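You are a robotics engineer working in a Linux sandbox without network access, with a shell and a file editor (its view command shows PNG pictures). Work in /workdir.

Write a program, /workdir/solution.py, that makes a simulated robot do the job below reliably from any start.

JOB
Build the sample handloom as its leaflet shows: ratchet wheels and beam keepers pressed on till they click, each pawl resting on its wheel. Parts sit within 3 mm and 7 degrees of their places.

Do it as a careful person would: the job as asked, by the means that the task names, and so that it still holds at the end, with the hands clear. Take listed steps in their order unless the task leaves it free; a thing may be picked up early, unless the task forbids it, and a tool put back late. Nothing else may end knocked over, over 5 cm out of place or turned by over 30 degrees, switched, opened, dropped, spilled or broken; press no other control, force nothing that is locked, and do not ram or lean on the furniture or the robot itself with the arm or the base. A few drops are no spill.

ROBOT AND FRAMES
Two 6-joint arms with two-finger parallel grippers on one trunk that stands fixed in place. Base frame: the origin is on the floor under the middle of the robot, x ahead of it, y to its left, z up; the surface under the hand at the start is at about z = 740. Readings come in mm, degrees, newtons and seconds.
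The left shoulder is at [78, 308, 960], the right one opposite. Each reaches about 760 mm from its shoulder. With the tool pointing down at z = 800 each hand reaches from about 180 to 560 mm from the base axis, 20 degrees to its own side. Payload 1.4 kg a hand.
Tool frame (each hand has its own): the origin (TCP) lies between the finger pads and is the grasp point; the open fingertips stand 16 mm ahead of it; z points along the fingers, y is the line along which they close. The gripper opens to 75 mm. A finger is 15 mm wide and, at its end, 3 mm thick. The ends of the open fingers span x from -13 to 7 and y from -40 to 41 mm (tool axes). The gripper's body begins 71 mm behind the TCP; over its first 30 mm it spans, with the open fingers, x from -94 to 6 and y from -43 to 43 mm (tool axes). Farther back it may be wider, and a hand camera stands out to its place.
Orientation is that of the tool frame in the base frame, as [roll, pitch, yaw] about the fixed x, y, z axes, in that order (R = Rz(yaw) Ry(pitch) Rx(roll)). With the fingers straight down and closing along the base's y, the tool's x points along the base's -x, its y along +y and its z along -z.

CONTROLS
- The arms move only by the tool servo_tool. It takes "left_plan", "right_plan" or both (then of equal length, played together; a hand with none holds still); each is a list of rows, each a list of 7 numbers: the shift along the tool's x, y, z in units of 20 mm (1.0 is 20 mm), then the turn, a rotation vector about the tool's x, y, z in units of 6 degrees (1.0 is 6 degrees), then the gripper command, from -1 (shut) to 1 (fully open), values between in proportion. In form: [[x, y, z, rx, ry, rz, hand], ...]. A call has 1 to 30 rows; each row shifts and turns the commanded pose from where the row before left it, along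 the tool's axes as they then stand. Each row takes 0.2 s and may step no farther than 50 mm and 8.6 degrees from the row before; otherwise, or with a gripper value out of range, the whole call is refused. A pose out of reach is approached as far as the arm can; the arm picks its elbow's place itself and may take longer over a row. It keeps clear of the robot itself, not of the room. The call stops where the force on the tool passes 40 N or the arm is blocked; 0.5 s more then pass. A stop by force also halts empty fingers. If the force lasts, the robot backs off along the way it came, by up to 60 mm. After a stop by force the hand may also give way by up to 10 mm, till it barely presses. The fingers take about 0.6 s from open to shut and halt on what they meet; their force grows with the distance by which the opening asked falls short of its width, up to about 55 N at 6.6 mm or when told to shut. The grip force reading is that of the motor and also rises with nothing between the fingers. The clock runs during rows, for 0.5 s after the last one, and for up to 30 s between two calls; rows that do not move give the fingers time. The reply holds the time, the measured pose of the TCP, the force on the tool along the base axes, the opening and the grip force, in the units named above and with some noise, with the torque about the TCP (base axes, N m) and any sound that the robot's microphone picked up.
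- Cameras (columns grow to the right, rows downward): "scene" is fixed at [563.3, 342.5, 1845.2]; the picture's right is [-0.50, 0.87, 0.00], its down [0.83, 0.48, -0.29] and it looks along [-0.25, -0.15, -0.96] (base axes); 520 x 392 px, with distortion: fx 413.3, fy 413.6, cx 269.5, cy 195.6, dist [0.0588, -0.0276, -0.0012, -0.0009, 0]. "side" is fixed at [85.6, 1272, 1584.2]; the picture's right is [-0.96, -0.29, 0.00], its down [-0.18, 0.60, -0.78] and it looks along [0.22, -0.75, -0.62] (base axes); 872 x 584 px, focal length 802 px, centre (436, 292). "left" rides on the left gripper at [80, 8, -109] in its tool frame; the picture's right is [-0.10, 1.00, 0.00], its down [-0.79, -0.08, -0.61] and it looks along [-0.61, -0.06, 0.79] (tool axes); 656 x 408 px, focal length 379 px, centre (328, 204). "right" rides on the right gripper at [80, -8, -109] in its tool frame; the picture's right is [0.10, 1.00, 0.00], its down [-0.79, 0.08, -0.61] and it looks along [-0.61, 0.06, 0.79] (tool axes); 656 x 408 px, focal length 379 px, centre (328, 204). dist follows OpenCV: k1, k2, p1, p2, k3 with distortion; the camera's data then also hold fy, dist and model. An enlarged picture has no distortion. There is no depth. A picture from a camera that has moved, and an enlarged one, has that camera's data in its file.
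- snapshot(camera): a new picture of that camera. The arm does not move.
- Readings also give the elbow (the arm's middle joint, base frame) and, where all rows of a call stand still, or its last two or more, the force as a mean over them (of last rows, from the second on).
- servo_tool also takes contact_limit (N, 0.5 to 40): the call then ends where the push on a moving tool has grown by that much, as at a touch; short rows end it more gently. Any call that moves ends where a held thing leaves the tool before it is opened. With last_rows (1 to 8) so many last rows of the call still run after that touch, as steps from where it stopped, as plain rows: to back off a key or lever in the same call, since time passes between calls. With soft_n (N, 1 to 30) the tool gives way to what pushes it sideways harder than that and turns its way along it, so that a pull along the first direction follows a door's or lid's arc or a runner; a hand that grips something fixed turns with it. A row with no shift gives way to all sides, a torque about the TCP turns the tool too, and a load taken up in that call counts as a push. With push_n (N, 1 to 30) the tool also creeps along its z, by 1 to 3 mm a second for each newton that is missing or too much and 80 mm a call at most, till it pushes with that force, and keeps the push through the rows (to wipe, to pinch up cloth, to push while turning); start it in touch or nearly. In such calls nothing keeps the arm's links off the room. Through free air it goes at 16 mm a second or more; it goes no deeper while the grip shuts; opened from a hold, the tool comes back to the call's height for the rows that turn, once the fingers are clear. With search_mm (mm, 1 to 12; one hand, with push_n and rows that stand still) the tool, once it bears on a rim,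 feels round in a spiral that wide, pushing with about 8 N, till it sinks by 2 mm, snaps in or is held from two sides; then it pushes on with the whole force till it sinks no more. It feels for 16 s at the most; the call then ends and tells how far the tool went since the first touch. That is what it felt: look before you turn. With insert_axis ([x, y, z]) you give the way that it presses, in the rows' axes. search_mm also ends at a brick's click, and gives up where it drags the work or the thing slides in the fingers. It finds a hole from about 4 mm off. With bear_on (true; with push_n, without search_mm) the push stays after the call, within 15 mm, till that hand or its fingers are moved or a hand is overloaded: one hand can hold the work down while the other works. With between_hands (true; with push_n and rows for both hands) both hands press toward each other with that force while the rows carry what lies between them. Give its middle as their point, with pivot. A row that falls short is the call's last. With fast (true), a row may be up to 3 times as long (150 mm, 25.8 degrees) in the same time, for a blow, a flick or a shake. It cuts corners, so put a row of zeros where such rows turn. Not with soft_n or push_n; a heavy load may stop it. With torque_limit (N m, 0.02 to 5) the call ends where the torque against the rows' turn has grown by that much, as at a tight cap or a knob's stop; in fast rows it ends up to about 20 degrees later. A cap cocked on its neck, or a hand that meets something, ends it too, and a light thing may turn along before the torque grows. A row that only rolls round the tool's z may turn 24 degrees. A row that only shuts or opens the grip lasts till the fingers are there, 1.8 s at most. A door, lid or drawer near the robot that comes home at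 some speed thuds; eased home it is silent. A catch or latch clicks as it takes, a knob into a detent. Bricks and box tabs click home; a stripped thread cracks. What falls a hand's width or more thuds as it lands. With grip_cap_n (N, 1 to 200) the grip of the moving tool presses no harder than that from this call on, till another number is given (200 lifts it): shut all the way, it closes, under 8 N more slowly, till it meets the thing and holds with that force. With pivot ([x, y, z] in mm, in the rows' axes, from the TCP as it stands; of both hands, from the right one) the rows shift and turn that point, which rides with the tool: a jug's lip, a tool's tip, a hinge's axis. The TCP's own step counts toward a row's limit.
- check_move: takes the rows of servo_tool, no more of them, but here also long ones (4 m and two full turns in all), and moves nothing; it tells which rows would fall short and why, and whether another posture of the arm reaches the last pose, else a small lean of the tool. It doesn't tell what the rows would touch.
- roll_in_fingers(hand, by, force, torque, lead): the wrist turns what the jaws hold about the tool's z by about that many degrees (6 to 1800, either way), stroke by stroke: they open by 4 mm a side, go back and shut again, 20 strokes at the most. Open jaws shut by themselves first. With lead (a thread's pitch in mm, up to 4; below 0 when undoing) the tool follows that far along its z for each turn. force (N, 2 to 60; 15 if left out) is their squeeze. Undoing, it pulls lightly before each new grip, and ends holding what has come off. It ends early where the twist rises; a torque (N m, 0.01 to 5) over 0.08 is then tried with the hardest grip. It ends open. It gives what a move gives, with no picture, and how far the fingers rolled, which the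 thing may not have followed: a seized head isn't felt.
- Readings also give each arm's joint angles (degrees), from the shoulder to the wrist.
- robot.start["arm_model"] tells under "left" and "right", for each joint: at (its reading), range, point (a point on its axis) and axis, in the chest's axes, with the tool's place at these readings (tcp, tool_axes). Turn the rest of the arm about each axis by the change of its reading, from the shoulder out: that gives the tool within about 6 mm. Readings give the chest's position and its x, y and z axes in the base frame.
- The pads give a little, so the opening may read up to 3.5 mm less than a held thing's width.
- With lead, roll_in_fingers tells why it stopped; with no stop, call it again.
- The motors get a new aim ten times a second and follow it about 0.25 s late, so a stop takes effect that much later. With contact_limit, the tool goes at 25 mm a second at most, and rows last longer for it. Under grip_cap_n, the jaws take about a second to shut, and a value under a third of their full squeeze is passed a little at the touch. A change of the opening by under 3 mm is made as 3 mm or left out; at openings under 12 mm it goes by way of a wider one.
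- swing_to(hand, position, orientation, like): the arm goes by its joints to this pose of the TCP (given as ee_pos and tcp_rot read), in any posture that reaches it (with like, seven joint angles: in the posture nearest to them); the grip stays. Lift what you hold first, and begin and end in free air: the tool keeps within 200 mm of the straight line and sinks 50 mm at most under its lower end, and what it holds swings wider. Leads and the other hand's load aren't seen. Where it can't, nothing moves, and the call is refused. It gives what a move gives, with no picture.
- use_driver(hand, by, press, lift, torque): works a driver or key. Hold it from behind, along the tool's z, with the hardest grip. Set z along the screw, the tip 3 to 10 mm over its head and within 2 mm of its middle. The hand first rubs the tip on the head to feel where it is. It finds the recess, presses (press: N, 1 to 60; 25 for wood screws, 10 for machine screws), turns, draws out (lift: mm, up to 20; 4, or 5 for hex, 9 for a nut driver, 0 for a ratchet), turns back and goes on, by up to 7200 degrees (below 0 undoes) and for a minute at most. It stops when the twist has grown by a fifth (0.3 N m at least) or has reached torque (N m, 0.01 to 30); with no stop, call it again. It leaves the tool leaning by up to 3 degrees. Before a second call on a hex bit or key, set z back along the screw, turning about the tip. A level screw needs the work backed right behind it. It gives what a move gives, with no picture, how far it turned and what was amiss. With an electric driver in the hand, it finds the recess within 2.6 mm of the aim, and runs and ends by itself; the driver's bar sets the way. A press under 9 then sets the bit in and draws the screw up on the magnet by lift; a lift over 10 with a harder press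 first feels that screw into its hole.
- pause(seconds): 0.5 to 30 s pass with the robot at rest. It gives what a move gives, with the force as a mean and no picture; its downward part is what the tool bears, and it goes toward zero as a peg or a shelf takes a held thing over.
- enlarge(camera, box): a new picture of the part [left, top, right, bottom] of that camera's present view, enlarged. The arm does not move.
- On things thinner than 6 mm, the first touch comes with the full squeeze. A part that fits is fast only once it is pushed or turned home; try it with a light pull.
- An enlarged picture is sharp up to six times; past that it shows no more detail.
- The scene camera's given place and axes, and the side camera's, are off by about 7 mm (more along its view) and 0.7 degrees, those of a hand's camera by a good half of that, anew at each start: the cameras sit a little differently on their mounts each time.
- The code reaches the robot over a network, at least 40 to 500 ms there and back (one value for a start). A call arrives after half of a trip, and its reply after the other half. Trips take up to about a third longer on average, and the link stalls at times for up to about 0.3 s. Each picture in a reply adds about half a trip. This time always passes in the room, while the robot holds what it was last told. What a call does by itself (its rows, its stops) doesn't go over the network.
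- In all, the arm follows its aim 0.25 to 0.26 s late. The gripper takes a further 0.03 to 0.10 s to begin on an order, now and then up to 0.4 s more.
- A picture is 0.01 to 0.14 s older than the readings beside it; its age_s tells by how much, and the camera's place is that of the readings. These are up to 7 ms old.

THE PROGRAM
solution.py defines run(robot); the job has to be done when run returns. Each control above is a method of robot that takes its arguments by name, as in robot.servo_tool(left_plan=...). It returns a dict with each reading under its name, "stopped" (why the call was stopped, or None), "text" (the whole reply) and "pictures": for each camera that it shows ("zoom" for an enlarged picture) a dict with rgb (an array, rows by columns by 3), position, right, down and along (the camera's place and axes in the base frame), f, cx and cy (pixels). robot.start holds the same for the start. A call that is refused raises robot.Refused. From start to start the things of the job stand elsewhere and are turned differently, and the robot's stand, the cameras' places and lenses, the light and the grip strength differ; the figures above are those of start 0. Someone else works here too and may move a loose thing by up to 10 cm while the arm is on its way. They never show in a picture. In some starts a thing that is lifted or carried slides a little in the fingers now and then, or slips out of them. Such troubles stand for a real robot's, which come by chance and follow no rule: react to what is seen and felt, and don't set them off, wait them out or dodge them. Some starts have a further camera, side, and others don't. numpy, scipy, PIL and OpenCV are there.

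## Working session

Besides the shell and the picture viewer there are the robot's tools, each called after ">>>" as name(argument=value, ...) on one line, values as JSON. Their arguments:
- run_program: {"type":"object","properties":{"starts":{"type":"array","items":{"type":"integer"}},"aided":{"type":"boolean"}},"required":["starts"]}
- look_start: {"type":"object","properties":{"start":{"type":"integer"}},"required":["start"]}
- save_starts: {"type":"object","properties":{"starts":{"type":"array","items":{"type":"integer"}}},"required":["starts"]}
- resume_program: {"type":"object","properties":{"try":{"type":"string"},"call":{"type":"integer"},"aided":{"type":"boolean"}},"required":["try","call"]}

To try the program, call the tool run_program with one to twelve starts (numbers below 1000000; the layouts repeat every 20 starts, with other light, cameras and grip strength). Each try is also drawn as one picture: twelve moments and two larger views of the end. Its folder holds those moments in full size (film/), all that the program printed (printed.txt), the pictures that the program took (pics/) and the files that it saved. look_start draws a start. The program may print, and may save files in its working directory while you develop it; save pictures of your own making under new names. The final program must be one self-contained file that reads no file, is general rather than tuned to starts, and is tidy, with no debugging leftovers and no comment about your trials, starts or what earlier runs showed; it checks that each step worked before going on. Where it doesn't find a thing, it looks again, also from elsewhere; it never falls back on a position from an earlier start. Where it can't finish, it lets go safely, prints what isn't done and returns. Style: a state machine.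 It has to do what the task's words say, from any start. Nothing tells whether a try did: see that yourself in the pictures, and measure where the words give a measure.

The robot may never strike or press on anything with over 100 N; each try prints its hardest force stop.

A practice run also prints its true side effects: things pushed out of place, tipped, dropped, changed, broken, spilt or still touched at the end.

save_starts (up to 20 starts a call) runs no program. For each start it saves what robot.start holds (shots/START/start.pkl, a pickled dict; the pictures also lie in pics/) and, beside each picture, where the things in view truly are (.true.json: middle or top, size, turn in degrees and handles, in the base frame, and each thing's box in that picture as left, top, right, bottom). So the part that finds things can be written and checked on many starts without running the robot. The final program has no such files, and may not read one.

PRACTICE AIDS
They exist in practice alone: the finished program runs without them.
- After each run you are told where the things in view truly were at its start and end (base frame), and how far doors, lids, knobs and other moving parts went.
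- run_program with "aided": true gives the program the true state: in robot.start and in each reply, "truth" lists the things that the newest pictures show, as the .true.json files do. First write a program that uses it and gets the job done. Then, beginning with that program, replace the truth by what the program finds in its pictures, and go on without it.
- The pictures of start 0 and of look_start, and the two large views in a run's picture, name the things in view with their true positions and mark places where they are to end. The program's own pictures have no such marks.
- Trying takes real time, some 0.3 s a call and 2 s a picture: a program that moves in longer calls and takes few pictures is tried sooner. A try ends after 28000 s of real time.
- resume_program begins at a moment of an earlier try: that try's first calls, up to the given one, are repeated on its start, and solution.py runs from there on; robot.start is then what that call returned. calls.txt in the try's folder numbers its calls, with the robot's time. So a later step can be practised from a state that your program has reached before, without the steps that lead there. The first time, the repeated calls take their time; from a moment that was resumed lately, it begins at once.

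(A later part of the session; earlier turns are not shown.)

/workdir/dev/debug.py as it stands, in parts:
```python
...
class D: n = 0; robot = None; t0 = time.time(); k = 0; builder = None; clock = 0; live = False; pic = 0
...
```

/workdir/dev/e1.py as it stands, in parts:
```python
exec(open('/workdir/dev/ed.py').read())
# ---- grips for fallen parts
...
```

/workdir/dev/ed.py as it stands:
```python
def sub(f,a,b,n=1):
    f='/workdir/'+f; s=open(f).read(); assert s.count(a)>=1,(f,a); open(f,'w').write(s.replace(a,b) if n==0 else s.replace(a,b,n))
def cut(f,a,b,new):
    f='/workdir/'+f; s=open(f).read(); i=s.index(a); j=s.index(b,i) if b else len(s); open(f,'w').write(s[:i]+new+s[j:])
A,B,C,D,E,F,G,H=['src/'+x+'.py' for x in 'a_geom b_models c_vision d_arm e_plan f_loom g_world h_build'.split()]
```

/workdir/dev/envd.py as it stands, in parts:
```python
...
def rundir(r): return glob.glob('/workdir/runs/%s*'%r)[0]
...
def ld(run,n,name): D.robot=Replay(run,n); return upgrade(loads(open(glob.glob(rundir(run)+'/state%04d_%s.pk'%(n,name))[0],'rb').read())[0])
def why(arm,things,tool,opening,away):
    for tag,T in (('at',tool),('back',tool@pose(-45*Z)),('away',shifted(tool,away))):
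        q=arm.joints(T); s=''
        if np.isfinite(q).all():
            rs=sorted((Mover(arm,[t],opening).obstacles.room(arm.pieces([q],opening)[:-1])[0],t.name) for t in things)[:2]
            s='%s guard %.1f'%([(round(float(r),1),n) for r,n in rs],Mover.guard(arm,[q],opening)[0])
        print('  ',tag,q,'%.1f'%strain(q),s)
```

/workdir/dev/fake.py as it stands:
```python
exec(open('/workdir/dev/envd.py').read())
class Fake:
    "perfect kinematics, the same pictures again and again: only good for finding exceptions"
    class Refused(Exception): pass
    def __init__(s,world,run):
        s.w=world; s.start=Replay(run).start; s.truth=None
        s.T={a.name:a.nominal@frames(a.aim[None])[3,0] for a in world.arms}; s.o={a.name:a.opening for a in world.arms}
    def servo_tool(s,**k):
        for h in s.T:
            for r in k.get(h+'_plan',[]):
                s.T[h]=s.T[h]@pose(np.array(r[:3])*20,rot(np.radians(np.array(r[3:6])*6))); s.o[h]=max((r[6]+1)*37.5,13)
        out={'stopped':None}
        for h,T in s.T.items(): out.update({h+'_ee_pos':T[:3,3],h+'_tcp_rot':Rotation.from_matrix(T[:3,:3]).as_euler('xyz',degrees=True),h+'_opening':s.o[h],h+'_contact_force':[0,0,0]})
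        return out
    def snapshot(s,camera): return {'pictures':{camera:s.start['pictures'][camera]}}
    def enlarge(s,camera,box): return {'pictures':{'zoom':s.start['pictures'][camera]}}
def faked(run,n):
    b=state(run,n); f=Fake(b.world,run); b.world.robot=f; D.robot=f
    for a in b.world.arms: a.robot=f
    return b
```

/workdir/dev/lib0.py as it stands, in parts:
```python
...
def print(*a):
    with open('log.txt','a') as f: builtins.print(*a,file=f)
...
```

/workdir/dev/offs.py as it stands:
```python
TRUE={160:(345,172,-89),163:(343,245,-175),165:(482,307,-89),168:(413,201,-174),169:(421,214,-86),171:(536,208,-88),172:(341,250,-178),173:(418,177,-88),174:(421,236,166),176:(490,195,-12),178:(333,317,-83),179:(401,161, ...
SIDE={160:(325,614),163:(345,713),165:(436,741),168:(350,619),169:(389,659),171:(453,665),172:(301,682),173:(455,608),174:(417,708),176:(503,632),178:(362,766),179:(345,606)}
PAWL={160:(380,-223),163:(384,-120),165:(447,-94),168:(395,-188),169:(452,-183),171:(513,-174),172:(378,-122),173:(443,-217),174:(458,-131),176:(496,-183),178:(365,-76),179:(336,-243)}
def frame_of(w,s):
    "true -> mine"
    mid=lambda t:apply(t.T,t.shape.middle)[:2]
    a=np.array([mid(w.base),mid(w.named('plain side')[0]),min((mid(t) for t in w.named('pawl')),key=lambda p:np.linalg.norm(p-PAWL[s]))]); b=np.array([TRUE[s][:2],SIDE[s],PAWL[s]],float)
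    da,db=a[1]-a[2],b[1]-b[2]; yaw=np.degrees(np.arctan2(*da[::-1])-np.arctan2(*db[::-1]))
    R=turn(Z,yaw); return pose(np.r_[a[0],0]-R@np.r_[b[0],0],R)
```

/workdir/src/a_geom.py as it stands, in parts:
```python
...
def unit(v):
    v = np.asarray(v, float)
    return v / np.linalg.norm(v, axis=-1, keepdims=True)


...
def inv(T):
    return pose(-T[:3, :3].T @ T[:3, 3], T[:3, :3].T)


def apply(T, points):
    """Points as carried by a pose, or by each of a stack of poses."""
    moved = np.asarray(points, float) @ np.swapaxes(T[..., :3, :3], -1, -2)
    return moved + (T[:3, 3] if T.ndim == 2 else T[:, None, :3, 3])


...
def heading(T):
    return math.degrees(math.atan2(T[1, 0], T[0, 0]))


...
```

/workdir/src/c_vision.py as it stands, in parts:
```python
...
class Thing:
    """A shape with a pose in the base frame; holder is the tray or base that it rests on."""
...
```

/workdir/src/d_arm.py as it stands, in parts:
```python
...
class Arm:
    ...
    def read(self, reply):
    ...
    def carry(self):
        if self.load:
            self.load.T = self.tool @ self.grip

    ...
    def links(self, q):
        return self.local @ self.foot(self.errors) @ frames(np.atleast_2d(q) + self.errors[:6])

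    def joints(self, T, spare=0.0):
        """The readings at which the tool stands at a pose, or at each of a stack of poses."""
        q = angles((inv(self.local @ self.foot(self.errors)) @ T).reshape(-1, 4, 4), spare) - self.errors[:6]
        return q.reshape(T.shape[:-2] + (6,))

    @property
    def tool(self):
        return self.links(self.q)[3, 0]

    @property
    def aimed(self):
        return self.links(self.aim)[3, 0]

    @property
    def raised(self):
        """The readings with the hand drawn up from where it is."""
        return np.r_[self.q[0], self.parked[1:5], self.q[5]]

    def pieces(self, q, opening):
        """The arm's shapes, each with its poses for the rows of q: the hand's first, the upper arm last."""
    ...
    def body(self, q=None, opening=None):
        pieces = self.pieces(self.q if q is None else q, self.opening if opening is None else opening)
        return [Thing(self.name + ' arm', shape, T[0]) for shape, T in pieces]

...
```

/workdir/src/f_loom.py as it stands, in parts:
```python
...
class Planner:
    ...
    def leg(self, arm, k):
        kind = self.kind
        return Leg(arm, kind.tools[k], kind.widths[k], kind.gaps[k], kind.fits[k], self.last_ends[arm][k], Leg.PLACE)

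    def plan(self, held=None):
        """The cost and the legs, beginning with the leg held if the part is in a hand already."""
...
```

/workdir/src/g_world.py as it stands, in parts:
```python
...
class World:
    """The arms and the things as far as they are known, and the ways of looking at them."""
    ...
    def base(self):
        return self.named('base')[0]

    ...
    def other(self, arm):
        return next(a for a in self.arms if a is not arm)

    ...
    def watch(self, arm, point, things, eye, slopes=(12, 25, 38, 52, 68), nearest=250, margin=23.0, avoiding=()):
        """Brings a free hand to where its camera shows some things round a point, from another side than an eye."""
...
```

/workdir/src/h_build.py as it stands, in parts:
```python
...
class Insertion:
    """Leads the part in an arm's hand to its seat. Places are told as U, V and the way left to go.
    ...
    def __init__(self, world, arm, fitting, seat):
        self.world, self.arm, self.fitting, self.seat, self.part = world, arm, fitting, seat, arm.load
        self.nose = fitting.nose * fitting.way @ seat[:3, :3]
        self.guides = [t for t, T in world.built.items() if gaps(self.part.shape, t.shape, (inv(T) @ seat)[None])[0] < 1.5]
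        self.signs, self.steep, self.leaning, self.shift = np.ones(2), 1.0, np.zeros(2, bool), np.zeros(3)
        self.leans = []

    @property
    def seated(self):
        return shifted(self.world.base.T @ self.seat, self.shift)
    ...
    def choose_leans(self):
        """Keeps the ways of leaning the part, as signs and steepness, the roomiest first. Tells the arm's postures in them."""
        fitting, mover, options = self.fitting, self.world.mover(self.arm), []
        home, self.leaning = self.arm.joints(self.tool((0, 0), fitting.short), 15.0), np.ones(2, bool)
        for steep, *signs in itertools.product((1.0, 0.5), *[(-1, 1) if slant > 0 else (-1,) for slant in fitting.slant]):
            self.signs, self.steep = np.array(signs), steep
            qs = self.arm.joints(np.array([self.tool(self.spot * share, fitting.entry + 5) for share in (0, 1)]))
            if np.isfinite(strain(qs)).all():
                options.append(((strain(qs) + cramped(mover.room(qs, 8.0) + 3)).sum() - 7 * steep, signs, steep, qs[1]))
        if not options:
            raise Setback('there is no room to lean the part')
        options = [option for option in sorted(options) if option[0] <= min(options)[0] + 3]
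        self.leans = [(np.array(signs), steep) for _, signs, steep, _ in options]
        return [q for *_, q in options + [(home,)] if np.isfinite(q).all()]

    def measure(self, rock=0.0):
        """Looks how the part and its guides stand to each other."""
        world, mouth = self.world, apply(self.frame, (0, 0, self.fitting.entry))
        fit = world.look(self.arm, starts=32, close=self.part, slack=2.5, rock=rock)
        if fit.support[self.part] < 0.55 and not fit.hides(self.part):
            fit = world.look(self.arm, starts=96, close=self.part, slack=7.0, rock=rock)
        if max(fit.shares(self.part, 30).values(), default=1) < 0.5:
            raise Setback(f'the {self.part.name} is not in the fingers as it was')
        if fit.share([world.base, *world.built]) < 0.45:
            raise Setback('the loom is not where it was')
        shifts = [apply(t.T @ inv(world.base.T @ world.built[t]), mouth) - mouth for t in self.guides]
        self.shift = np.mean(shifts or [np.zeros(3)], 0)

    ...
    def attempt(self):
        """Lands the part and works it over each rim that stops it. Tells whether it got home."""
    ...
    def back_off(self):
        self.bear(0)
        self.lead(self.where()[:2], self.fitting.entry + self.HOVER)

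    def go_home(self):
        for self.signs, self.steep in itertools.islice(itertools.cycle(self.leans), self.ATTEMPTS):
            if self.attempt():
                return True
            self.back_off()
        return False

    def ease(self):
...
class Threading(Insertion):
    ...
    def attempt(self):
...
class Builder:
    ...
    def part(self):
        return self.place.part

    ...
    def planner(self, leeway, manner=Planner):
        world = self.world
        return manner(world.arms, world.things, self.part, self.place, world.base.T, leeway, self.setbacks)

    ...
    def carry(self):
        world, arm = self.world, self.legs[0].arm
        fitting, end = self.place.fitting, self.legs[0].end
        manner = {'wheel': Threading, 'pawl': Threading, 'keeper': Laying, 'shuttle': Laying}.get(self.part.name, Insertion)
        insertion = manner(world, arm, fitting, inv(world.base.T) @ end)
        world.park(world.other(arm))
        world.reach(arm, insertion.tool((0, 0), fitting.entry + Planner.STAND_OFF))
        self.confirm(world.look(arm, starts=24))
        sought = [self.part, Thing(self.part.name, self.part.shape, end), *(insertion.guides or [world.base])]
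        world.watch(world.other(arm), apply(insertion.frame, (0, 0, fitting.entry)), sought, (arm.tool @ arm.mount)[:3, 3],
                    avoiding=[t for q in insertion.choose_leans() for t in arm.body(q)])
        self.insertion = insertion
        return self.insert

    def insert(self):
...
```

```bash
cd /workdir && cat > dev/t.py <<'E'
exec(open('/workdir/dev/envd.py').read())
exec(open('/workdir/dev/offs.py').read())
D.quiet=True
def log(*a): pass
w0=ld('056_start179',42,'choose').world
F=frame_of(w0,179); print(F[:3,3],heading(F))
b=ld('056_start179',1170,'plan'); w=b.world
print(apply(inv(F),b.part.T[:3,3]))
def tryit(tag):
    r=[]
    for leeway in (1.8,3.0):
        c,legs=b.planner(leeway).plan(None); r.append('%.1f %s'%(c,[(l.arm.name,l.ending) for l in legs]))
        if legs: break
    print(tag,r,flush=True); return legs
w.trunk.T=F; w.things[2].T=F
tryit('true frame')
b2=ld('056_start179',1170,'spot'); leg=b2.legs[0]
why(leg.arm,[t for t in w.things if t is not b.part],b.part.T@leg.tool,leg.opening,45*Z)
print(b.part.T@leg.tool)
E
python3 dev/t.py; diff <(grep -n TRUNK src_old15/*.py) <(grep -n TRUNK src/*.py); grep -n -A2 'def guard' src_old15/e_plan.py; sed -n '/^1170 == plan/,/== weigh/p' runs/056_start179/log.txt | cut -c1-200
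```

```text
[-7.6  7.2  0. ] 0.03775591821202848
[175.7 -59.4 754.2]
true frame ["14.4 [('right', 'pass'), ('left', 'place')]"]
   at [ 45.3  34.5 119.   39.2  16.8 -47.7] 0.0 [(2.5, 'fittings tray'), (11.5, 'trunk')] guard 9.9
   back [ 43.2  29.4 114.5  49.4  16.4 -45.5] 0.0 [(14.6, 'trunk'), (16.0, 'base')] guard 12.0
   away [ 45.3  27.3 117.1  48.3  16.8 -47.7] 0.0 [(3.0, 'trunk'), (16.0, 'base')] guard 1.1
[[ -0.9   0.1  -0.3 176.2]
 [  0.1   1.    0.  -55.5]
 [  0.3   0.   -0.9 770.3]
 [  0.    0.    0.    1. ]]
1,3c1,3
< src_old15/d_arm.py:34:TRUNK = Shape([box((-70, 160), (-440, 440), (810, 860), ANY)], spacing=8, berth=5.0)
< src_old15/e_plan.py:54:    GUARDED = Obstacles([Thing('trunk', TRUNK, pose())])
< src_old15/g_world.py:9:        self.trunk = Thing('trunk', TRUNK, pose())
---
> src/d_arm.py:34:TRUNK = Shape([box((-78.5, 163.5), (-432, 432), (797, 860), ANY)], spacing=8, fringe=3.0, berth=4.0)
> src/e_plan.py:54:    GUARDED = Obstacles([Thing('trunk', TRUNK, pose())])
> src/g_world.py:9:        self.trunk = Thing('trunk', TRUNK, pose())
61:    def guard(cls, arm, qs, opening, most=16.0):
62-        return cls.GUARDED.room(hand_pieces(arm.nominal @ frames(np.asarray(qs))[3], opening), most + 3) - 3
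63-
1170 == plan keeper clock 2087 real 1849
1170    PLAN keeper 20.6 [('right', 'pass'), ('left', 'place')]
1170 == spot keeper clock 2087 real 1854
1173    fit 163  sc 84 cam [ 0.9  0.1 -0.3] 0.2 | keeper 1.00/43 [0.5 0.8 0. ] 0.6 | fittings tray 0.72/144 [ 0.2 -0.5  0. ] 0.2 | base 1.00/62  | warp beam 1.00/9  | wheel 0.90/40  0.9s
1176    fit 164  sc 82 cam [-0.5 -0.1  0.5] 0.0 | keeper 0.95/43 [-0.1 -0.4  0. ] 0.2 | fittings tray 0.71/139 [ 0.1 -0.3  0. ] 0.0 | base 1.00/56  | warp beam 0.94/16  | wheel 0.95/41  0.8s
1176 == grasp keeper clock 2114 real 1866
1186 == weigh keeper clock 2129 real 1872
```

```bash
cd /workdir && cp -r src src_old16 && cat > /tmp/e.py <<'E'
exec(open('/workdir/dev/ed.py').read())
sub(H,"""        self.leans = []

    @property
    def seated""","""        self.leans, self.postures = [], []

    @property
    def seated""")
sub(H,'''        """Keeps the ways of leaning the part, as signs and steepness, the roomiest first. Tells the arm's postures in them."""''',
'''        """Keeps the ways of leaning the part, as signs and steepness, the roomiest first, and the arm's postures in them."""''')
sub(H,"""        return [q for *_, q in options + [(home,)] if np.isfinite(q).all()]
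""",'''        self.postures = [q for *_, q in options + [(home,)] if np.isfinite(q).all()]

    def post_watcher(self, unlike):
        """Has the free hand watch the part and its guides, from another side than the hand unlike sees them now."""
        world, arm, part = self.world, self.arm, self.part
        sought = [part, Thing(part.name, part.shape, self.seated), *(self.guides or [world.base])]
        world.watch(world.other(arm), self.mouth, sought, (unlike.tool @ unlike.mount)[:3, 3],
                    avoiding=[t for q in self.postures for t in arm.body(q)])
''')
sub(H,"""    @property
    def spot(self):
        return -self.fitting.aside""","""    @property
    def mouth(self):
        return apply(self.frame, (0, 0, self.fitting.entry))

    @property
    def spot(self):
        return -self.fitting.aside""")
sub(H,"world, mouth = self.world, apply(self.frame, (0, 0, self.fitting.entry))","world, mouth = self.world, self.mouth")
sub(H,"""        for self.signs, self.steep in itertools.islice(itertools.cycle(self.leans), self.ATTEMPTS):
            if self.attempt():
                return True
            self.back_off()
        return False
""",'''        """Tries one lean after another. A view may deceive, so after every third miss the watching hand takes a new one."""
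        for tried, (self.signs, self.steep) in zip(range(1, self.ATTEMPTS + 1), itertools.cycle(self.leans)):
            if self.attempt():
                return True
            self.back_off()
            if tried % 3 == 0:
                self.post_watcher(self.world.other(self.arm))
        return False
''')
sub(H,"""        sought = [self.part, Thing(self.part.name, self.part.shape, end), *(insertion.guides or [world.base])]
        world.watch(world.other(arm), apply(insertion.frame, (0, 0, fitting.entry)), sought, (arm.tool @ arm.mount)[:3, 3],
                    avoiding=[t for q in insertion.choose_leans() for t in arm.body(q)])
""","""        insertion.choose_leans()
        insertion.post_watcher(arm)
""")
E
python3 /tmp/e.py; cat > dev/t.py <<'E'
exec(open('/workdir/dev/fake.py').read())
D.quiet=True
def log(*a): pass
for st in sys.argv[1:]:
  run='056_start'+st
  for l in open(rundir(run)+'/log.txt'):
    l=l.split()
    if l[1:3]!=['==','insert'] or l[3] not in('heddle','wheel','pawl','pinned'): continue
    b=ld(run,int(l[0]),'insert'); f=Fake(b.world,run); b.world.robot=f; D.robot=f
    for a in b.world.arms: a.robot=f
    I=b.insertion; o=b.world.other(I.arm); I.choose_leans(); out=[]
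    for u in (I.arm,o,o):
        try: I.post_watcher(u); out.append('%s %s'%(o.watching,(unit((o.tool@o.mount)[:3,3]-I.mouth)@b.world.base.T[:3,:3]).round(1)))
        except Setback as e: out.append(str(e))
    print(st,l[3],out,flush=True)
E
(python3 dev/t.py 172 & python3 dev/t.py 165; wait); for d in runs/056*; do echo -n "${d##*start}: "; grep ATTEMPT $d/log.txt | awk '{ if($NF=="False") n++; else { if(n>=2) printf "%s:%d ", $3, n+1; n=0 } }'; echo; done
```

```text
165 pinned ['True [0.9 0.3 0.4]', 'True [0.9 0.3 0.2]', 'True [0.9 0.3 0.4]']
172 pinned ['True [ 0.1 -0.9  0.4]', 'True [ 0.4 -0.9  0.2]', 'True [ 0.1 -0.9  0.4]']
165 wheel ['True [0.9 0.4 0.2]', 'True [0.9 0.4 0.2]', 'True [0.9 0.4 0.2]']
172 wheel ['True [ 0.2 -0.9  0.2]', 'True [ 0.5 -0.8  0.2]', 'True [ 0.2 -0.9  0.2]']
165 wheel ['True [0.9 0.3 0.4]', 'True [0.9 0.3 0.2]', 'True [0.9 0.3 0.4]']
172 wheel ['True [-0.  -1.   0.2]', 'True [-0.  -0.8  0.6]', 'True [-0.  -1.   0.2]']
165 pawl ['True [0.9 0.3 0.4]', 'True [0.9 0.3 0.2]', 'True [0.9 0.3 0.4]']
172 pawl ['True [ 0.2 -1.   0.2]', 'True [ 0.2 -1.   0.2]', 'True [ 0.2 -1.   0.2]']
165 pawl ['True [0.9 0.3 0.2]', 'True [0.9 0.2 0.4]', 'True [0.9 0.3 0.2]']
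172 pawl ['True [ 0.  -0.9  0.4]', 'True [ 0.  -1.   0.2]', 'True [ 0.  -0.9  0.4]']
165 heddle ['True [1.  0.1 0.2]', 'True [ 0.9 -0.2  0.4]', 'True [1.  0.1 0.2]']
172 heddle ['True [ 0.2 -1.   0.2]', 'True [ 0.2 -0.9  0.4]', 'True [ 0.2 -1.   0.2]']
160: 
163: 
165: 
168: rail:3 
169: 
171: 
172: heddle:7 
173: 
174: 
176: 
178: 
179: pawl:3 
```

```bash
cd /workdir && cat > /tmp/e.py <<'E'
exec(open('/workdir/dev/ed.py').read())
sub(H,"""            if tried % 3 == 0:
                self.post_watcher""","""            if tried % 3 == 0:
                self.arm.grip = self.arm.flush
                self.post_watcher""")
sub(H,"A view may deceive, so after every third miss the watching hand takes a new one.","A view may deceive, so after every third miss the part is measured afresh.")
E
python3 /tmp/e.py; cat > dev/t.py <<'E'
exec(open('/workdir/dev/fake.py').read())
D.quiet=True
def log(*a): pass
b=ld('056_start172',1246,'carry'); f=Fake(b.world,'056_start172'); b.world.robot=f; D.robot=f
for a in b.world.arms: a.robot=f
class FF:
    support=count=None
    def share(s,t): return 1
import collections
ff=FF(); ff.count=collections.defaultdict(int); ff.support=collections.defaultdict(lambda:1)
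World.look=lambda s,*a,**k: ff
print(b.carry())
n=[0]
def att(s): n[0]+=1; print(s.signs,s.steep); return n[0]>6
Insertion.attempt=att
print(b.insert())
E
python3 dev/t.py && python3 dev/mk.py "stop=s.setbacks>6 or time.time()-D.t0>4200"
```

```text
<bound method Builder.insert of <__main__.Builder object at 0x7f32a1085010>>
[-1  1] 1.0
[-1 -1] 1.0
[-1  1] 1.0
[-1 -1] 1.0
[-1  1] 1.0
[-1 -1] 1.0
[-1  1] 1.0
<bound method Builder.release of <__main__.Builder object at 0x7f32a1085010>>
2967 lines
```

>>> run_program(starts=[188,196,198,192,199,186,187,195,182,181,197,190])

```text
start 188: the program ran to its end; ended at 2600 s after 1492 calls; force stops 0; side effects: none; picture: runs/057_start188/film.png
truly, at the start (base frame, mm): loom base middle [413.0, 201.0, 751.0], turned -174.0 degrees; pinned loom side middle [352.0, 565.0, 801.0], turned 1.0 degrees; cross rail middle [353.0, 517.0, 771.0], turned 1.0 degrees; cloth beam middle [370.0, -25.0, 772.0], turned -92.0 degrees; pawl middle [395.0, -188.0, 751.0], turned -2.0 degrees; heddle post middle [233.0, 406.0, 804.0], turned -89.0 degrees; plain loom side middle [350.0, 619.0, 801.0], turned 1.0 degrees; cross rail middle [354.0, 475.0, 771.0], turned 1.0 degrees; warp beam middle [368.0, -89.0, 772.0], turned -92.0 degrees; pawl middle [473.0, -190.0, 751.0], turned -2.0 degrees; heddle post middle [477.0, 412.0, 804.0], turned -89.0 degrees; heddle middle [355.0, 433.0, 794.0], turned 1.0 degrees; sample shuttle middle [366.0, -137.0, 755.0], turned -92.0 degrees; beam keeper middle [258.0, -231.0, 764.0], turned -2.0 degrees; beam keeper middle [328.0, -234.0, 764.0], turned -2.0 degrees; beam keeper middle [560.0, -247.0, 747.0], turned -93.0 degrees
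truly, at the end (base frame, mm): loom base middle [413.0, 203.0, 751.0], turned -174.0 degrees; pinned loom side middle [422.0, 108.0, 800.0], turned 6.0 degrees; cross rail middle [285.0, 189.0, 814.0], turned -84.0 degrees; cloth beam middle [328.0, 194.0, 803.0], turned 5.0 degrees; pawl middle [358.0, 95.0, 830.0], turned -174.0 degrees; heddle post middle [407.0, 266.0, 800.0], turned 6.0 degrees; plain loom side middle [405.0, 287.0, 800.0], turned 6.0 degrees; cross rail middle [540.0, 214.0, 814.0], turned 96.0 degrees; warp beam middle [498.0, 211.0, 803.0], turned 5.0 degrees; pawl middle [487.0, 109.0, 830.0], turned 6.0 degrees; heddle post middle [420.0, 139.0, 800.0], turned -174.0 degrees; heddle middle [414.0, 202.0, 830.0], turned -85.0 degrees; sample shuttle middle [378.0, 198.0, 851.0], turned -175.0 degrees; beam keeper middle [336.0, 109.0, 826.0], turned 6.0 degrees; beam keeper middle [506.0, 126.0, 826.0], turned 6.0 degrees; beam keeper middle [320.0, 279.0, 826.0], turned -174.0 degrees
Setback: the keeper is not where it was.
The loom is built.

start 196: the program ran to its end; ended at 2357 s after 1556 calls; force stops 0; side effects: none; picture: runs/057_start196/film.png
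truly, at the start (base frame, mm): loom base middle [490.0, 195.0, 751.0], turned -12.0 degrees; pinned loom side middle [498.0, 578.0, 801.0], turned -6.0 degrees; cross rail middle [493.0, 530.0, 771.0], turned -6.0 degrees; cloth beam middle [467.0, -21.0, 772.0], turned -90.0 degrees; pawl middle [496.0, -183.0, 751.0], turned 0.0 degrees; heddle post middle [360.0, 436.0, 804.0], turned -96.0 degrees; plain loom side middle [503.0, 632.0, 801.0], turned -6.0 degrees; cross rail middle [488.0, 489.0, 771.0], turned -6.0 degrees; warp beam middle [466.0, -85.0, 772.0], turned -90.0 degrees; pawl middle [574.0, -183.0, 751.0], turned 0.0 degrees; heddle post middle [603.0, 410.0, 804.0], turned -96.0 degrees; heddle middle [484.0, 447.0, 794.0], turned -6.0 degrees; sample shuttle middle [466.0, -133.0, 755.0], turned -90.0 degrees; beam keeper middle [360.0, -230.0, 764.0], turned 0.0 degrees; beam keeper middle [430.0, -231.0, 764.0], turned 0.0 degrees; beam keeper middle [339.0, -64.0, 753.0], turned -30.0 degrees
truly, at the end (base frame, mm): loom base middle [424.0, 196.0, 751.0], turned 4.0 degrees; pinned loom side middle [429.0, 101.0, 800.0], turned 4.0 degrees; cross rail middle [296.0, 187.0, 814.0], turned -86.0 degrees; cloth beam middle [339.0, 191.0, 803.0], turned 4.0 degrees; pawl middle [365.0, 90.0, 831.0], turned -176.0 degrees; heddle post middle [419.0, 260.0, 800.0], turned 4.0 degrees; plain loom side middle [417.0, 281.0, 800.0], turned 4.0 degrees; cross rail middle [551.0, 204.0, 814.0], turned 94.0 degrees; warp beam middle [508.0, 202.0, 803.0], turned 4.0 degrees; pawl middle [495.0, 99.0, 830.0], turned 4.0 degrees; heddle post middle [428.0, 132.0, 800.0], turned -176.0 degrees; heddle middle [424.0, 195.0, 830.0], turned -86.0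 degrees; sample shuttle middle [388.0, 192.0, 851.0], turned -176.0 degrees; beam keeper middle [344.0, 105.0, 826.0], turned 4.0 degrees; beam keeper middle [513.0, 117.0, 826.0], turned 4.0 degrees; beam keeper middle [333.0, 275.0, 826.0], turned -176.0 degrees
Setback: the keeper is not where it was.
The loom is built.

start 198: the program ran to its end; ended at 2974 s after 2123 calls; force stops 1, the hardest at 41 N; side effects: none; picture: runs/057_start198/film.png
truly, at the start (base frame, mm): loom base middle [333.0, 317.0, 751.0], turned -83.0 degrees; pinned loom side middle [360.0, 712.0, 801.0], turned -2.0 degrees; cross rail middle [359.0, 664.0, 771.0], turned -2.0 degrees; cloth beam middle [329.0, 85.0, 772.0], turned -88.0 degrees; pawl middle [365.0, -76.0, 751.0], turned 2.0 degrees; heddle post middle [234.0, 559.0, 804.0], turned -92.0 degrees; plain loom side middle [362.0, 766.0, 801.0], turned -2.0 degrees; cross rail middle [358.0, 622.0, 771.0], turned -2.0 degrees; warp beam middle [331.0, 21.0, 772.0], turned -88.0 degrees; pawl middle [442.0, -74.0, 751.0], turned 2.0 degrees; heddle post middle [478.0, 552.0, 804.0], turned -92.0 degrees; heddle middle [356.0, 580.0, 794.0], turned -2.0 degrees; sample shuttle middle [332.0, -27.0, 755.0], turned -88.0 degrees; beam keeper middle [198.0, -139.0, 759.0], turned 0.0 degrees; beam keeper middle [300.0, -126.0, 764.0], turned 2.0 degrees; beam keeper middle [370.0, -124.0, 764.0], turned 2.0 degrees
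truly, at the end (base frame, mm): loom base middle [331.0, 316.0, 751.0], turned -83.0 degrees; pinned loom side middle [426.0, 327.0, 800.0], turned 97.0 degrees; cross rail middle [347.0, 189.0, 814.0], turned 6.0 degrees; cloth beam middle [341.0, 231.0, 803.0], turned -82.0 degrees; pawl middle [439.0, 263.0, 830.0], turned -83.0 degrees; heddle post middle [268.0, 309.0, 800.0], turned 97.0 degrees; plain loom side middle [247.0, 306.0, 800.0], turned 97.0 degrees; cross rail middle [317.0, 443.0, 814.0], turned 7.0 degrees; warp beam middle [321.0, 400.0, 803.0], turned -83.0 degrees; pawl middle [424.0, 392.0, 831.0], turned 97.0 degrees; heddle post middle [395.0, 324.0, 800.0], turned -83.0 degrees; heddle middle [331.0, 317.0, 830.0], turned 7.0 degrees; sample shuttle middle [336.0, 281.0, 851.0], turned -83.0 degrees; beam keeper middle [426.0, 241.0, 826.0], turned 97.0 degrees; beam keeper middle [406.0, 410.0, 826.0], turned 97.0 degrees; beam keeper middle [257.0, 221.0, 826.0], turned -83.0 degrees
Setback: the keeper is not where it was.
Setback: the keeper does not click.
Setback: the keeper is not in the fingers as it was.
Setback: the left arm was stopped: stopped in row 2 (left hand): the force on the tool passed its limit at 41 N (the readings are from after the stop); the commanded pose is now the measured one.
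The loom is built.

start 192: the program ran to its end; ended at 2521 s after 1464 calls; force stops 0; side effects: none; picture: runs/057_start192/film.png
truly, at the start (base frame, mm): loom base middle [341.0, 250.0, 751.0], turned -178.0 degrees; pinned loom side middle [305.0, 628.0, 801.0], turned 4.0 degrees; cross rail middle [308.0, 581.0, 771.0], turned 4.0 degrees; cloth beam middle [356.0, 41.0, 772.0], turned -93.0 degrees; pawl middle [378.0, -122.0, 751.0], turned -3.0 degrees; heddle post middle [193.0, 465.0, 804.0], turned -86.0 degrees; plain loom side middle [301.0, 682.0, 801.0], turned 4.0 degrees; cross rail middle [310.0, 539.0, 771.0], turned 4.0 degrees; warp beam middle [353.0, -22.0, 772.0], turned -93.0 degrees; pawl middle [456.0, -126.0, 751.0], turned -3.0 degrees; heddle post middle [436.0, 480.0, 804.0], turned -86.0 degrees; heddle middle [313.0, 497.0, 794.0], turned 4.0 degrees; sample shuttle middle [350.0, -70.0, 755.0], turned -93.0 degrees; beam keeper middle [212.0, -51.0, 753.0], turned -176.0 degrees; beam keeper middle [309.0, -166.0, 764.0], turned -3.0 degrees; beam keeper middle [379.0, -170.0, 764.0], turned -3.0 degrees
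truly, at the end (base frame, mm): loom base middle [341.0, 251.0, 751.0], turned -178.0 degrees; pinned loom side middle [344.0, 156.0, 800.0], turned 2.0 degrees; cross rail middle [213.0, 246.0, 814.0], turned -88.0 degrees; cloth beam middle [256.0, 249.0, 803.0], turned 2.0 degrees; pawl middle [279.0, 148.0, 831.0], turned -178.0 degrees; heddle post middle [339.0, 316.0, 800.0], turned 2.0 degrees; plain loom side middle [338.0, 336.0, 800.0], turned 2.0 degrees; cross rail middle [469.0, 255.0, 814.0], turned 92.0 degrees; warp beam middle [425.0, 255.0, 803.0], turned 2.0 degrees; pawl middle [409.0, 153.0, 831.0], turned 2.0 degrees; heddle post middle [343.0, 188.0, 800.0], turned -178.0 degrees; heddle middle [341.0, 251.0, 830.0], turned -88.0 degrees; sample shuttle middle [306.0, 252.0, 851.0], turned -178.0 degrees; beam keeper middle [258.0, 163.0, 826.0], turned 2.0 degrees; beam keeper middle [428.0, 169.0, 826.0], turned 3.0 degrees; beam keeper middle [253.0, 333.0, 826.0], turned -178.0 degrees
Setback: the left arm was stopped: stopped in row 6 (left hand): the held thing left the tool; the commanded pose is now the measured one.
Setback: the keeper is not where it was.
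The loom is built.

start 199: the program ran to its end; ended at 2747 s after 1833 calls; force stops 0; side effects: none; picture: runs/057_start199/film.png
truly, at the start (base frame, mm): loom base middle [401.0, 161.0, 751.0], turned -91.0 degrees; pinned loom side middle [345.0, 552.0, 801.0], turned 0.0 degrees; cross rail middle [345.0, 504.0, 771.0], turned 0.0 degrees; cloth beam middle [314.0, -80.0, 772.0], turned -93.0 degrees; pawl middle [336.0, -243.0, 751.0], turned -3.0 degrees; heddle post middle [224.0, 395.0, 804.0], turned -90.0 degrees; plain loom side middle [345.0, 606.0, 801.0], turned 0.0 degrees; cross rail middle [346.0, 462.0, 771.0], turned 0.0 degrees; warp beam middle [311.0, -144.0, 772.0], turned -93.0 degrees; pawl middle [414.0, -248.0, 751.0], turned -3.0 degrees; heddle post middle [468.0, 396.0, 804.0], turned -90.0 degrees; heddle middle [346.0, 420.0, 794.0], turned 0.0 degrees; sample shuttle middle [308.0, -192.0, 755.0], turned -93.0 degrees; beam keeper middle [198.0, -284.0, 764.0], turned -3.0 degrees; beam keeper middle [268.0, -288.0, 764.0], turned -3.0 degrees; beam keeper middle [176.0, -62.0, 753.0], turned 174.0 degrees
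truly, at the end (base frame, mm): loom base middle [402.0, 161.0, 751.0], turned -91.0 degrees; pinned loom side middle [306.0, 164.0, 800.0], turned -91.0 degrees; cross rail middle [404.0, 290.0, 814.0], turned -1.0 degrees; cloth beam middle [403.0, 247.0, 803.0], turned -91.0 degrees; pawl middle [302.0, 229.0, 830.0], turned 89.0 degrees; heddle post middle [466.0, 160.0, 800.0], turned -91.0 degrees; plain loom side middle [487.0, 160.0, 800.0], turned -91.0 degrees; cross rail middle [399.0, 34.0, 814.0], turned -1.0 degrees; warp beam middle [400.0, 76.0, 803.0], turned -91.0 degrees; pawl middle [300.0, 99.0, 830.0], turned -91.0 degrees; heddle post middle [338.0, 163.0, 800.0], turned 89.0 degrees; heddle middle [402.0, 161.0, 830.0], turned -2.0 degrees; sample shuttle middle [403.0, 197.0, 851.0], turned 89.0 degrees; beam keeper middle [318.0, 248.0, 826.0], turned 89.0 degrees; beam keeper middle [315.0, 78.0, 826.0], turned 89.0 degrees; beam keeper middle [485.0, 75.0, 826.0], turned 89.0 degrees
Setback: the keeper is not where it was.
Setback: the keeper is not where it was.
Setback: the shuttle is not in its place.
The loom is built.

start 186: the program ran to its end; ended at 2606 s after 1549 calls; force stops 0; side effects: none; picture: runs/057_start186/film.png
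truly, at the start (base frame, mm): loom base middle [402.0, 313.0, 751.0], turned -90.0 degrees; pinned loom side middle [317.0, 692.0, 801.0], turned 3.0 degrees; cross rail middle [319.0, 644.0, 771.0], turned 3.0 degrees; cloth beam middle [362.0, 82.0, 772.0], turned -94.0 degrees; pawl middle [382.0, -82.0, 751.0], turned -4.0 degrees; heddle post middle [203.0, 531.0, 804.0], turned -87.0 degrees; plain loom side middle [315.0, 746.0, 801.0], turned 3.0 degrees; cross rail middle [321.0, 602.0, 771.0], turned 3.0 degrees; warp beam middle [357.0, 18.0, 772.0], turned -94.0 degrees; pawl middle [459.0, -87.0, 751.0], turned -4.0 degrees; heddle post middle [446.0, 542.0, 804.0], turned -87.0 degrees; heddle middle [323.0, 560.0, 794.0], turned 3.0 degrees; sample shuttle middle [354.0, -30.0, 755.0], turned -94.0 degrees; beam keeper middle [243.0, -121.0, 764.0], turned -4.0 degrees; beam keeper middle [219.0, 67.0, 753.0], turned 165.0 degrees; beam keeper middle [383.0, -130.0, 764.0], turned -4.0 degrees
truly, at the end (base frame, mm): loom base middle [403.0, 313.0, 751.0], turned -90.0 degrees; pinned loom side middle [308.0, 314.0, 800.0], turned -90.0 degrees; cross rail middle [403.0, 441.0, 814.0], turned 0.0 degrees; cloth beam middle [404.0, 399.0, 803.0], turned -91.0 degrees; pawl middle [303.0, 379.0, 830.0], turned 90.0 degrees; heddle post middle [467.0, 313.0, 800.0], turned -90.0 degrees; plain loom side middle [488.0, 312.0, 800.0], turned -90.0 degrees; cross rail middle [402.0, 185.0, 814.0], turned 0.0 degrees; warp beam middle [403.0, 228.0, 803.0], turned -90.0 degrees; pawl middle [302.0, 249.0, 831.0], turned -90.0 degrees; heddle post middle [339.0, 314.0, 800.0], turned 90.0 degrees; heddle middle [404.0, 313.0, 830.0], turned 0.0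 degrees; sample shuttle middle [405.0, 348.0, 851.0], turned -90.0 degrees; beam keeper middle [318.0, 399.0, 826.0], turned 89.0 degrees; beam keeper middle [318.0, 229.0, 826.0], turned 90.0 degrees; beam keeper middle [488.0, 397.0, 826.0], turned 89.0 degrees
Setback: the keeper is not where it was.
The loom is built.

start 187: the program ran to its end; ended at 2174 s after 1549 calls; force stops 0; side effects: none; picture: runs/057_start187/film.png
truly, at the start (base frame, mm): loom base middle [372.0, 260.0, 751.0], turned -90.0 degrees; pinned loom side middle [330.0, 644.0, 801.0], turned 3.0 degrees; cross rail middle [332.0, 596.0, 771.0], turned 3.0 degrees; cloth beam middle [355.0, 22.0, 772.0], turned -94.0 degrees; pawl middle [374.0, -142.0, 751.0], turned -4.0 degrees; heddle post middle [215.0, 483.0, 804.0], turned -87.0 degrees; plain loom side middle [328.0, 698.0, 801.0], turned 3.0 degrees; cross rail middle [334.0, 554.0, 771.0], turned 3.0 degrees; warp beam middle [351.0, -42.0, 772.0], turned -94.0 degrees; pawl middle [452.0, -147.0, 751.0], turned -4.0 degrees; heddle post middle [459.0, 494.0, 804.0], turned -87.0 degrees; heddle middle [336.0, 512.0, 794.0], turned 3.0 degrees; sample shuttle middle [347.0, -89.0, 755.0], turned -94.0 degrees; beam keeper middle [214.0, -86.0, 753.0], turned -8.0 degrees; beam keeper middle [305.0, -185.0, 764.0], turned -4.0 degrees; beam keeper middle [375.0, -190.0, 764.0], turned -4.0 degrees
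truly, at the end (base frame, mm): loom base middle [373.0, 260.0, 751.0], turned -90.0 degrees; pinned loom side middle [278.0, 260.0, 800.0], turned -90.0 degrees; cross rail middle [373.0, 388.0, 814.0], turned 0.0 degrees; cloth beam middle [374.0, 345.0, 803.0], turned -90.0 degrees; pawl middle [272.0, 325.0, 830.0], turned 90.0 degrees; heddle post middle [438.0, 260.0, 800.0], turned -90.0 degrees; plain loom side middle [458.0, 260.0, 800.0], turned -90.0 degrees; cross rail middle [373.0, 132.0, 814.0], turned 0.0 degrees; warp beam middle [373.0, 175.0, 803.0], turned -90.0 degrees; pawl middle [273.0, 195.0, 831.0], turned -90.0 degrees; heddle post middle [310.0, 260.0, 800.0], turned 90.0 degrees; heddle middle [374.0, 260.0, 830.0], turned 0.0 degrees; sample shuttle middle [374.0, 295.0, 851.0], turned -90.0 degrees; beam keeper middle [288.0, 345.0, 826.0], turned -90.0 degrees; beam keeper middle [288.0, 175.0, 826.0], turned 90.0 degrees; beam keeper middle [458.0, 345.0, 826.0], turned 90.0 degrees
Setback: the keeper is not where it was.
The loom is built.

start 195: the program ran to its end; ended at 2468 s after 1783 calls; force stops 0; side effects: none; picture: runs/057_start195/film.png
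truly, at the start (base frame, mm): loom base middle [409.0, 261.0, 751.0], turned -93.0 degrees; pinned loom side middle [369.0, 647.0, 801.0], turned -1.0 degrees; cross rail middle [368.0, 599.0, 771.0], turned -1.0 degrees; cloth beam middle [357.0, 28.0, 772.0], turned -86.0 degrees; pawl middle [398.0, -132.0, 751.0], turned 4.0 degrees; heddle post middle [244.0, 494.0, 804.0], turned -91.0 degrees; plain loom side middle [371.0, 701.0, 801.0], turned -1.0 degrees; cross rail middle [367.0, 557.0, 771.0], turned -1.0 degrees; warp beam middle [361.0, -36.0, 772.0], turned -86.0 degrees; pawl middle [476.0, -127.0, 751.0], turned 4.0 degrees; heddle post middle [488.0, 488.0, 804.0], turned -91.0 degrees; heddle middle [366.0, 515.0, 794.0], turned -1.0 degrees; sample shuttle middle [364.0, -84.0, 755.0], turned -86.0 degrees; beam keeper middle [266.0, -189.0, 764.0], turned 4.0 degrees; beam keeper middle [336.0, -184.0, 764.0], turned 4.0 degrees; beam keeper middle [406.0, -180.0, 764.0], turned 4.0 degrees
truly, at the end (base frame, mm): loom base middle [410.0, 261.0, 751.0], turned -93.0 degrees; pinned loom side middle [315.0, 266.0, 800.0], turned -93.0 degrees; cross rail middle [416.0, 389.0, 814.0], turned -3.0 degrees; cloth beam middle [415.0, 346.0, 803.0], turned -93.0 degrees; pawl middle [312.0, 331.0, 831.0], turned 87.0 degrees; heddle post middle [474.0, 258.0, 800.0], turned -93.0 degrees; plain loom side middle [495.0, 257.0, 800.0], turned -93.0 degrees; cross rail middle [403.0, 133.0, 814.0], turned -3.0 degrees; warp beam middle [406.0, 176.0, 803.0], turned -93.0 degrees; pawl middle [305.0, 202.0, 830.0], turned -93.0 degrees; heddle post middle [346.0, 264.0, 800.0], turned 87.0 degrees; heddle middle [411.0, 261.0, 830.0], turned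 -3.0 degrees; sample shuttle middle [413.0, 296.0, 851.0], turned -93.0 degrees; beam keeper middle [329.0, 351.0, 826.0], turned -93.0 degrees; beam keeper middle [321.0, 181.0, 826.0], turned -93.0 degrees; beam keeper middle [499.0, 342.0, 826.0], turned -94.0 degrees
Setback: the keeper is not where it was.
The loom is built.

start 182: the program ran to its end; ended at 2728 s after 1563 calls; force stops 0; side effects: none; picture: runs/057_start182/film.png
truly, at the start (base frame, mm): loom base middle [451.0, 114.0, 751.0], turned -93.0 degrees; pinned loom side middle [428.0, 505.0, 801.0], turned 6.0 degrees; cross rail middle [433.0, 457.0, 771.0], turned 6.0 degrees; cloth beam middle [451.0, -128.0, 772.0], turned -90.0 degrees; pawl middle [481.0, -290.0, 751.0], turned 0.0 degrees; heddle post middle [322.0, 338.0, 804.0], turned -84.0 degrees; plain loom side middle [423.0, 559.0, 801.0], turned 6.0 degrees; cross rail middle [437.0, 416.0, 771.0], turned 6.0 degrees; warp beam middle [451.0, -192.0, 772.0], turned -90.0 degrees; pawl middle [559.0, -290.0, 751.0], turned 0.0 degrees; heddle post middle [565.0, 362.0, 804.0], turned -84.0 degrees; heddle middle [441.0, 374.0, 794.0], turned 6.0 degrees; sample shuttle middle [450.0, -240.0, 755.0], turned -90.0 degrees; beam keeper middle [345.0, -338.0, 764.0], turned 0.0 degrees; beam keeper middle [415.0, -338.0, 764.0], turned 0.0 degrees; beam keeper middle [596.0, -335.0, 760.0], turned 72.0 degrees
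truly, at the end (base frame, mm): loom base middle [452.0, 114.0, 751.0], turned -93.0 degrees; pinned loom side middle [357.0, 118.0, 800.0], turned -93.0 degrees; cross rail middle [458.0, 242.0, 814.0], turned -3.0 degrees; cloth beam middle [457.0, 198.0, 803.0], turned -93.0 degrees; pawl middle [354.0, 183.0, 831.0], turned 87.0 degrees; heddle post middle [517.0, 111.0, 800.0], turned -93.0 degrees; plain loom side middle [537.0, 110.0, 800.0], turned -93.0 degrees; cross rail middle [446.0, -14.0, 814.0], turned -3.0 degrees; warp beam middle [449.0, 28.0, 803.0], turned -93.0 degrees; pawl middle [349.0, 53.0, 831.0], turned -93.0 degrees; heddle post middle [389.0, 117.0, 800.0], turned 87.0 degrees; heddle middle [453.0, 114.0, 830.0], turned -3.0 degrees; sample shuttle middle [455.0, 148.0, 851.0], turned 87.0 degrees; beam keeper middle [371.0, 203.0, 826.0], turned -93.0 degrees; beam keeper middle [363.0, 33.0, 826.0], turned 87.0 degrees; beam keeper middle [541.0, 195.0, 826.0], turned -92.0 degrees
Setback: the keeper is not where it was.
The loom is built.

start 181: the program ran to its end; ended at 2280 s after 1590 calls; force stops 0; side effects: none; picture: runs/057_start181/film.png
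truly, at the start (base frame, mm): loom base middle [432.0, 161.0, 751.0], turned -87.0 degrees; pinned loom side middle [383.0, 554.0, 801.0], turned -3.0 degrees; cross rail middle [380.0, 506.0, 771.0], turned -3.0 degrees; cloth beam middle [366.0, -73.0, 772.0], turned -85.0 degrees; pawl middle [410.0, -232.0, 751.0], turned 5.0 degrees; heddle post middle [253.0, 405.0, 804.0], turned -93.0 degrees; plain loom side middle [386.0, 608.0, 801.0], turned -3.0 degrees; cross rail middle [378.0, 464.0, 771.0], turned -3.0 degrees; warp beam middle [371.0, -137.0, 772.0], turned -85.0 degrees; pawl middle [488.0, -226.0, 751.0], turned 5.0 degrees; heddle post middle [496.0, 392.0, 804.0], turned -93.0 degrees; heddle middle [376.0, 422.0, 794.0], turned -3.0 degrees; sample shuttle middle [375.0, -185.0, 755.0], turned -85.0 degrees; beam keeper middle [278.0, -292.0, 764.0], turned 5.0 degrees; beam keeper middle [348.0, -286.0, 764.0], turned 5.0 degrees; beam keeper middle [528.0, -278.0, 760.0], turned 84.0 degrees
truly, at the end (base frame, mm): loom base middle [422.0, 162.0, 751.0], turned -89.0 degrees; pinned loom side middle [327.0, 162.0, 800.0], turned -89.0 degrees; cross rail middle [420.0, 291.0, 814.0], turned 1.0 degrees; cloth beam middle [421.0, 248.0, 803.0], turned -90.0 degrees; pawl middle [320.0, 227.0, 830.0], turned 91.0 degrees; heddle post middle [486.0, 163.0, 800.0], turned -89.0 degrees; plain loom side middle [507.0, 163.0, 800.0], turned -89.0 degrees; cross rail middle [423.0, 35.0, 814.0], turned 1.0 degrees; warp beam middle [423.0, 78.0, 803.0], turned -90.0 degrees; pawl middle [322.0, 97.0, 831.0], turned -90.0 degrees; heddle post middle [358.0, 161.0, 800.0], turned 91.0 degrees; heddle middle [423.0, 162.0, 830.0], turned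 1.0 degrees; sample shuttle middle [423.0, 197.0, 851.0], turned 90.0 degrees; beam keeper middle [336.0, 247.0, 826.0], turned -90.0 degrees; beam keeper middle [337.0, 77.0, 826.0], turned 91.0 degrees; beam keeper middle [506.0, 248.0, 826.0], turned -89.0 degrees
Setback: the keeper is not where it was.
The loom is built.

start 197: the program ran to its end; ended at 2204 s after 1642 calls; force stops 0; side effects: none; picture: runs/057_start197/film.png
truly, at the start (base frame, mm): loom base middle [372.0, 260.0, 751.0], turned -90.0 degrees; pinned loom side middle [358.0, 660.0, 801.0], turned -6.0 degrees; cross rail middle [353.0, 612.0, 771.0], turned -6.0 degrees; cloth beam middle [312.0, 24.0, 772.0], turned -85.0 degrees; pawl middle [356.0, -135.0, 751.0], turned 5.0 degrees; heddle post middle [221.0, 516.0, 804.0], turned -96.0 degrees; plain loom side middle [363.0, 714.0, 801.0], turned -6.0 degrees; cross rail middle [349.0, 570.0, 771.0], turned -6.0 degrees; warp beam middle [317.0, -40.0, 772.0], turned -85.0 degrees; pawl middle [433.0, -128.0, 751.0], turned 5.0 degrees; heddle post middle [464.0, 493.0, 804.0], turned -96.0 degrees; heddle middle [345.0, 528.0, 794.0], turned -6.0 degrees; sample shuttle middle [321.0, -88.0, 755.0], turned -85.0 degrees; beam keeper middle [224.0, -194.0, 764.0], turned 5.0 degrees; beam keeper middle [473.0, -173.0, 760.0], turned 119.0 degrees; beam keeper middle [364.0, -183.0, 764.0], turned 5.0 degrees
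truly, at the end (base frame, mm): loom base middle [371.0, 260.0, 751.0], turned -90.0 degrees; pinned loom side middle [466.0, 261.0, 800.0], turned 90.0 degrees; cross rail middle [372.0, 133.0, 814.0], turned 0.0 degrees; cloth beam middle [371.0, 175.0, 803.0], turned 90.0 degrees; pawl middle [472.0, 196.0, 831.0], turned -90.0 degrees; heddle post middle [308.0, 260.0, 800.0], turned 90.0 degrees; plain loom side middle [286.0, 260.0, 800.0], turned 90.0 degrees; cross rail middle [371.0, 389.0, 814.0], turned 0.0 degrees; warp beam middle [371.0, 345.0, 803.0], turned -90.0 degrees; pawl middle [472.0, 326.0, 831.0], turned 90.0 degrees; heddle post middle [436.0, 260.0, 800.0], turned -90.0 degrees; heddle middle [372.0, 261.0, 830.0], turned 0.0 degrees; sample shuttle middle [372.0, 225.0, 851.0], turned -90.0 degrees; beam keeper middle [456.0, 176.0, 826.0], turned -90.0 degrees; beam keeper middle [456.0, 346.0, 826.0], turned -90.0 degrees; beam keeper middle [286.0, 175.0, 826.0], turned 92.0 degrees
Setback: the keeper is not where it was.
The loom is built.

start 190: the program ran to its end; ended at 2354 s after 1468 calls; force stops 0; side effects: none; picture: runs/057_start190/film.png
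truly, at the start (base frame, mm): loom base middle [343.0, 262.0, 751.0], turned -90.0 degrees; pinned loom side middle [368.0, 643.0, 801.0], turned 0.0 degrees; cross rail middle [368.0, 595.0, 771.0], turned 0.0 degrees; cloth beam middle [353.0, 31.0, 772.0], turned -93.0 degrees; pawl middle [374.0, -133.0, 751.0], turned -3.0 degrees; heddle post middle [245.0, 488.0, 804.0], turned -90.0 degrees; plain loom side middle [368.0, 697.0, 801.0], turned 0.0 degrees; cross rail middle [368.0, 553.0, 771.0], turned 0.0 degrees; warp beam middle [349.0, -33.0, 772.0], turned -93.0 degrees; pawl middle [452.0, -137.0, 751.0], turned -3.0 degrees; heddle post middle [489.0, 487.0, 804.0], turned -90.0 degrees; heddle middle [367.0, 511.0, 794.0], turned 0.0 degrees; sample shuttle middle [346.0, -81.0, 755.0], turned -93.0 degrees; beam keeper middle [236.0, -173.0, 764.0], turned -3.0 degrees; beam keeper middle [306.0, -177.0, 764.0], turned -3.0 degrees; beam keeper middle [375.0, -181.0, 764.0], turned -3.0 degrees
truly, at the end (base frame, mm): loom base middle [343.0, 262.0, 751.0], turned -90.0 degrees; pinned loom side middle [248.0, 262.0, 800.0], turned -90.0 degrees; cross rail middle [343.0, 389.0, 814.0], turned 0.0 degrees; cloth beam middle [344.0, 346.0, 803.0], turned -90.0 degrees; pawl middle [242.0, 327.0, 831.0], turned 89.0 degrees; heddle post middle [408.0, 262.0, 800.0], turned -90.0 degrees; plain loom side middle [428.0, 261.0, 800.0], turned -90.0 degrees; cross rail middle [342.0, 134.0, 814.0], turned 0.0 degrees; warp beam middle [343.0, 177.0, 803.0], turned -90.0 degrees; pawl middle [242.0, 197.0, 830.0], turned -90.0 degrees; heddle post middle [280.0, 262.0, 800.0], turned 90.0 degrees; heddle middle [344.0, 262.0, 830.0], turned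 0.0 degrees; sample shuttle middle [343.0, 296.0, 851.0], turned -90.0 degrees; beam keeper middle [258.0, 347.0, 826.0], turned 90.0 degrees; beam keeper middle [258.0, 177.0, 826.0], turned 89.0 degrees; beam keeper middle [428.0, 346.0, 826.0], turned 90.0 degrees
The loom is built.
```

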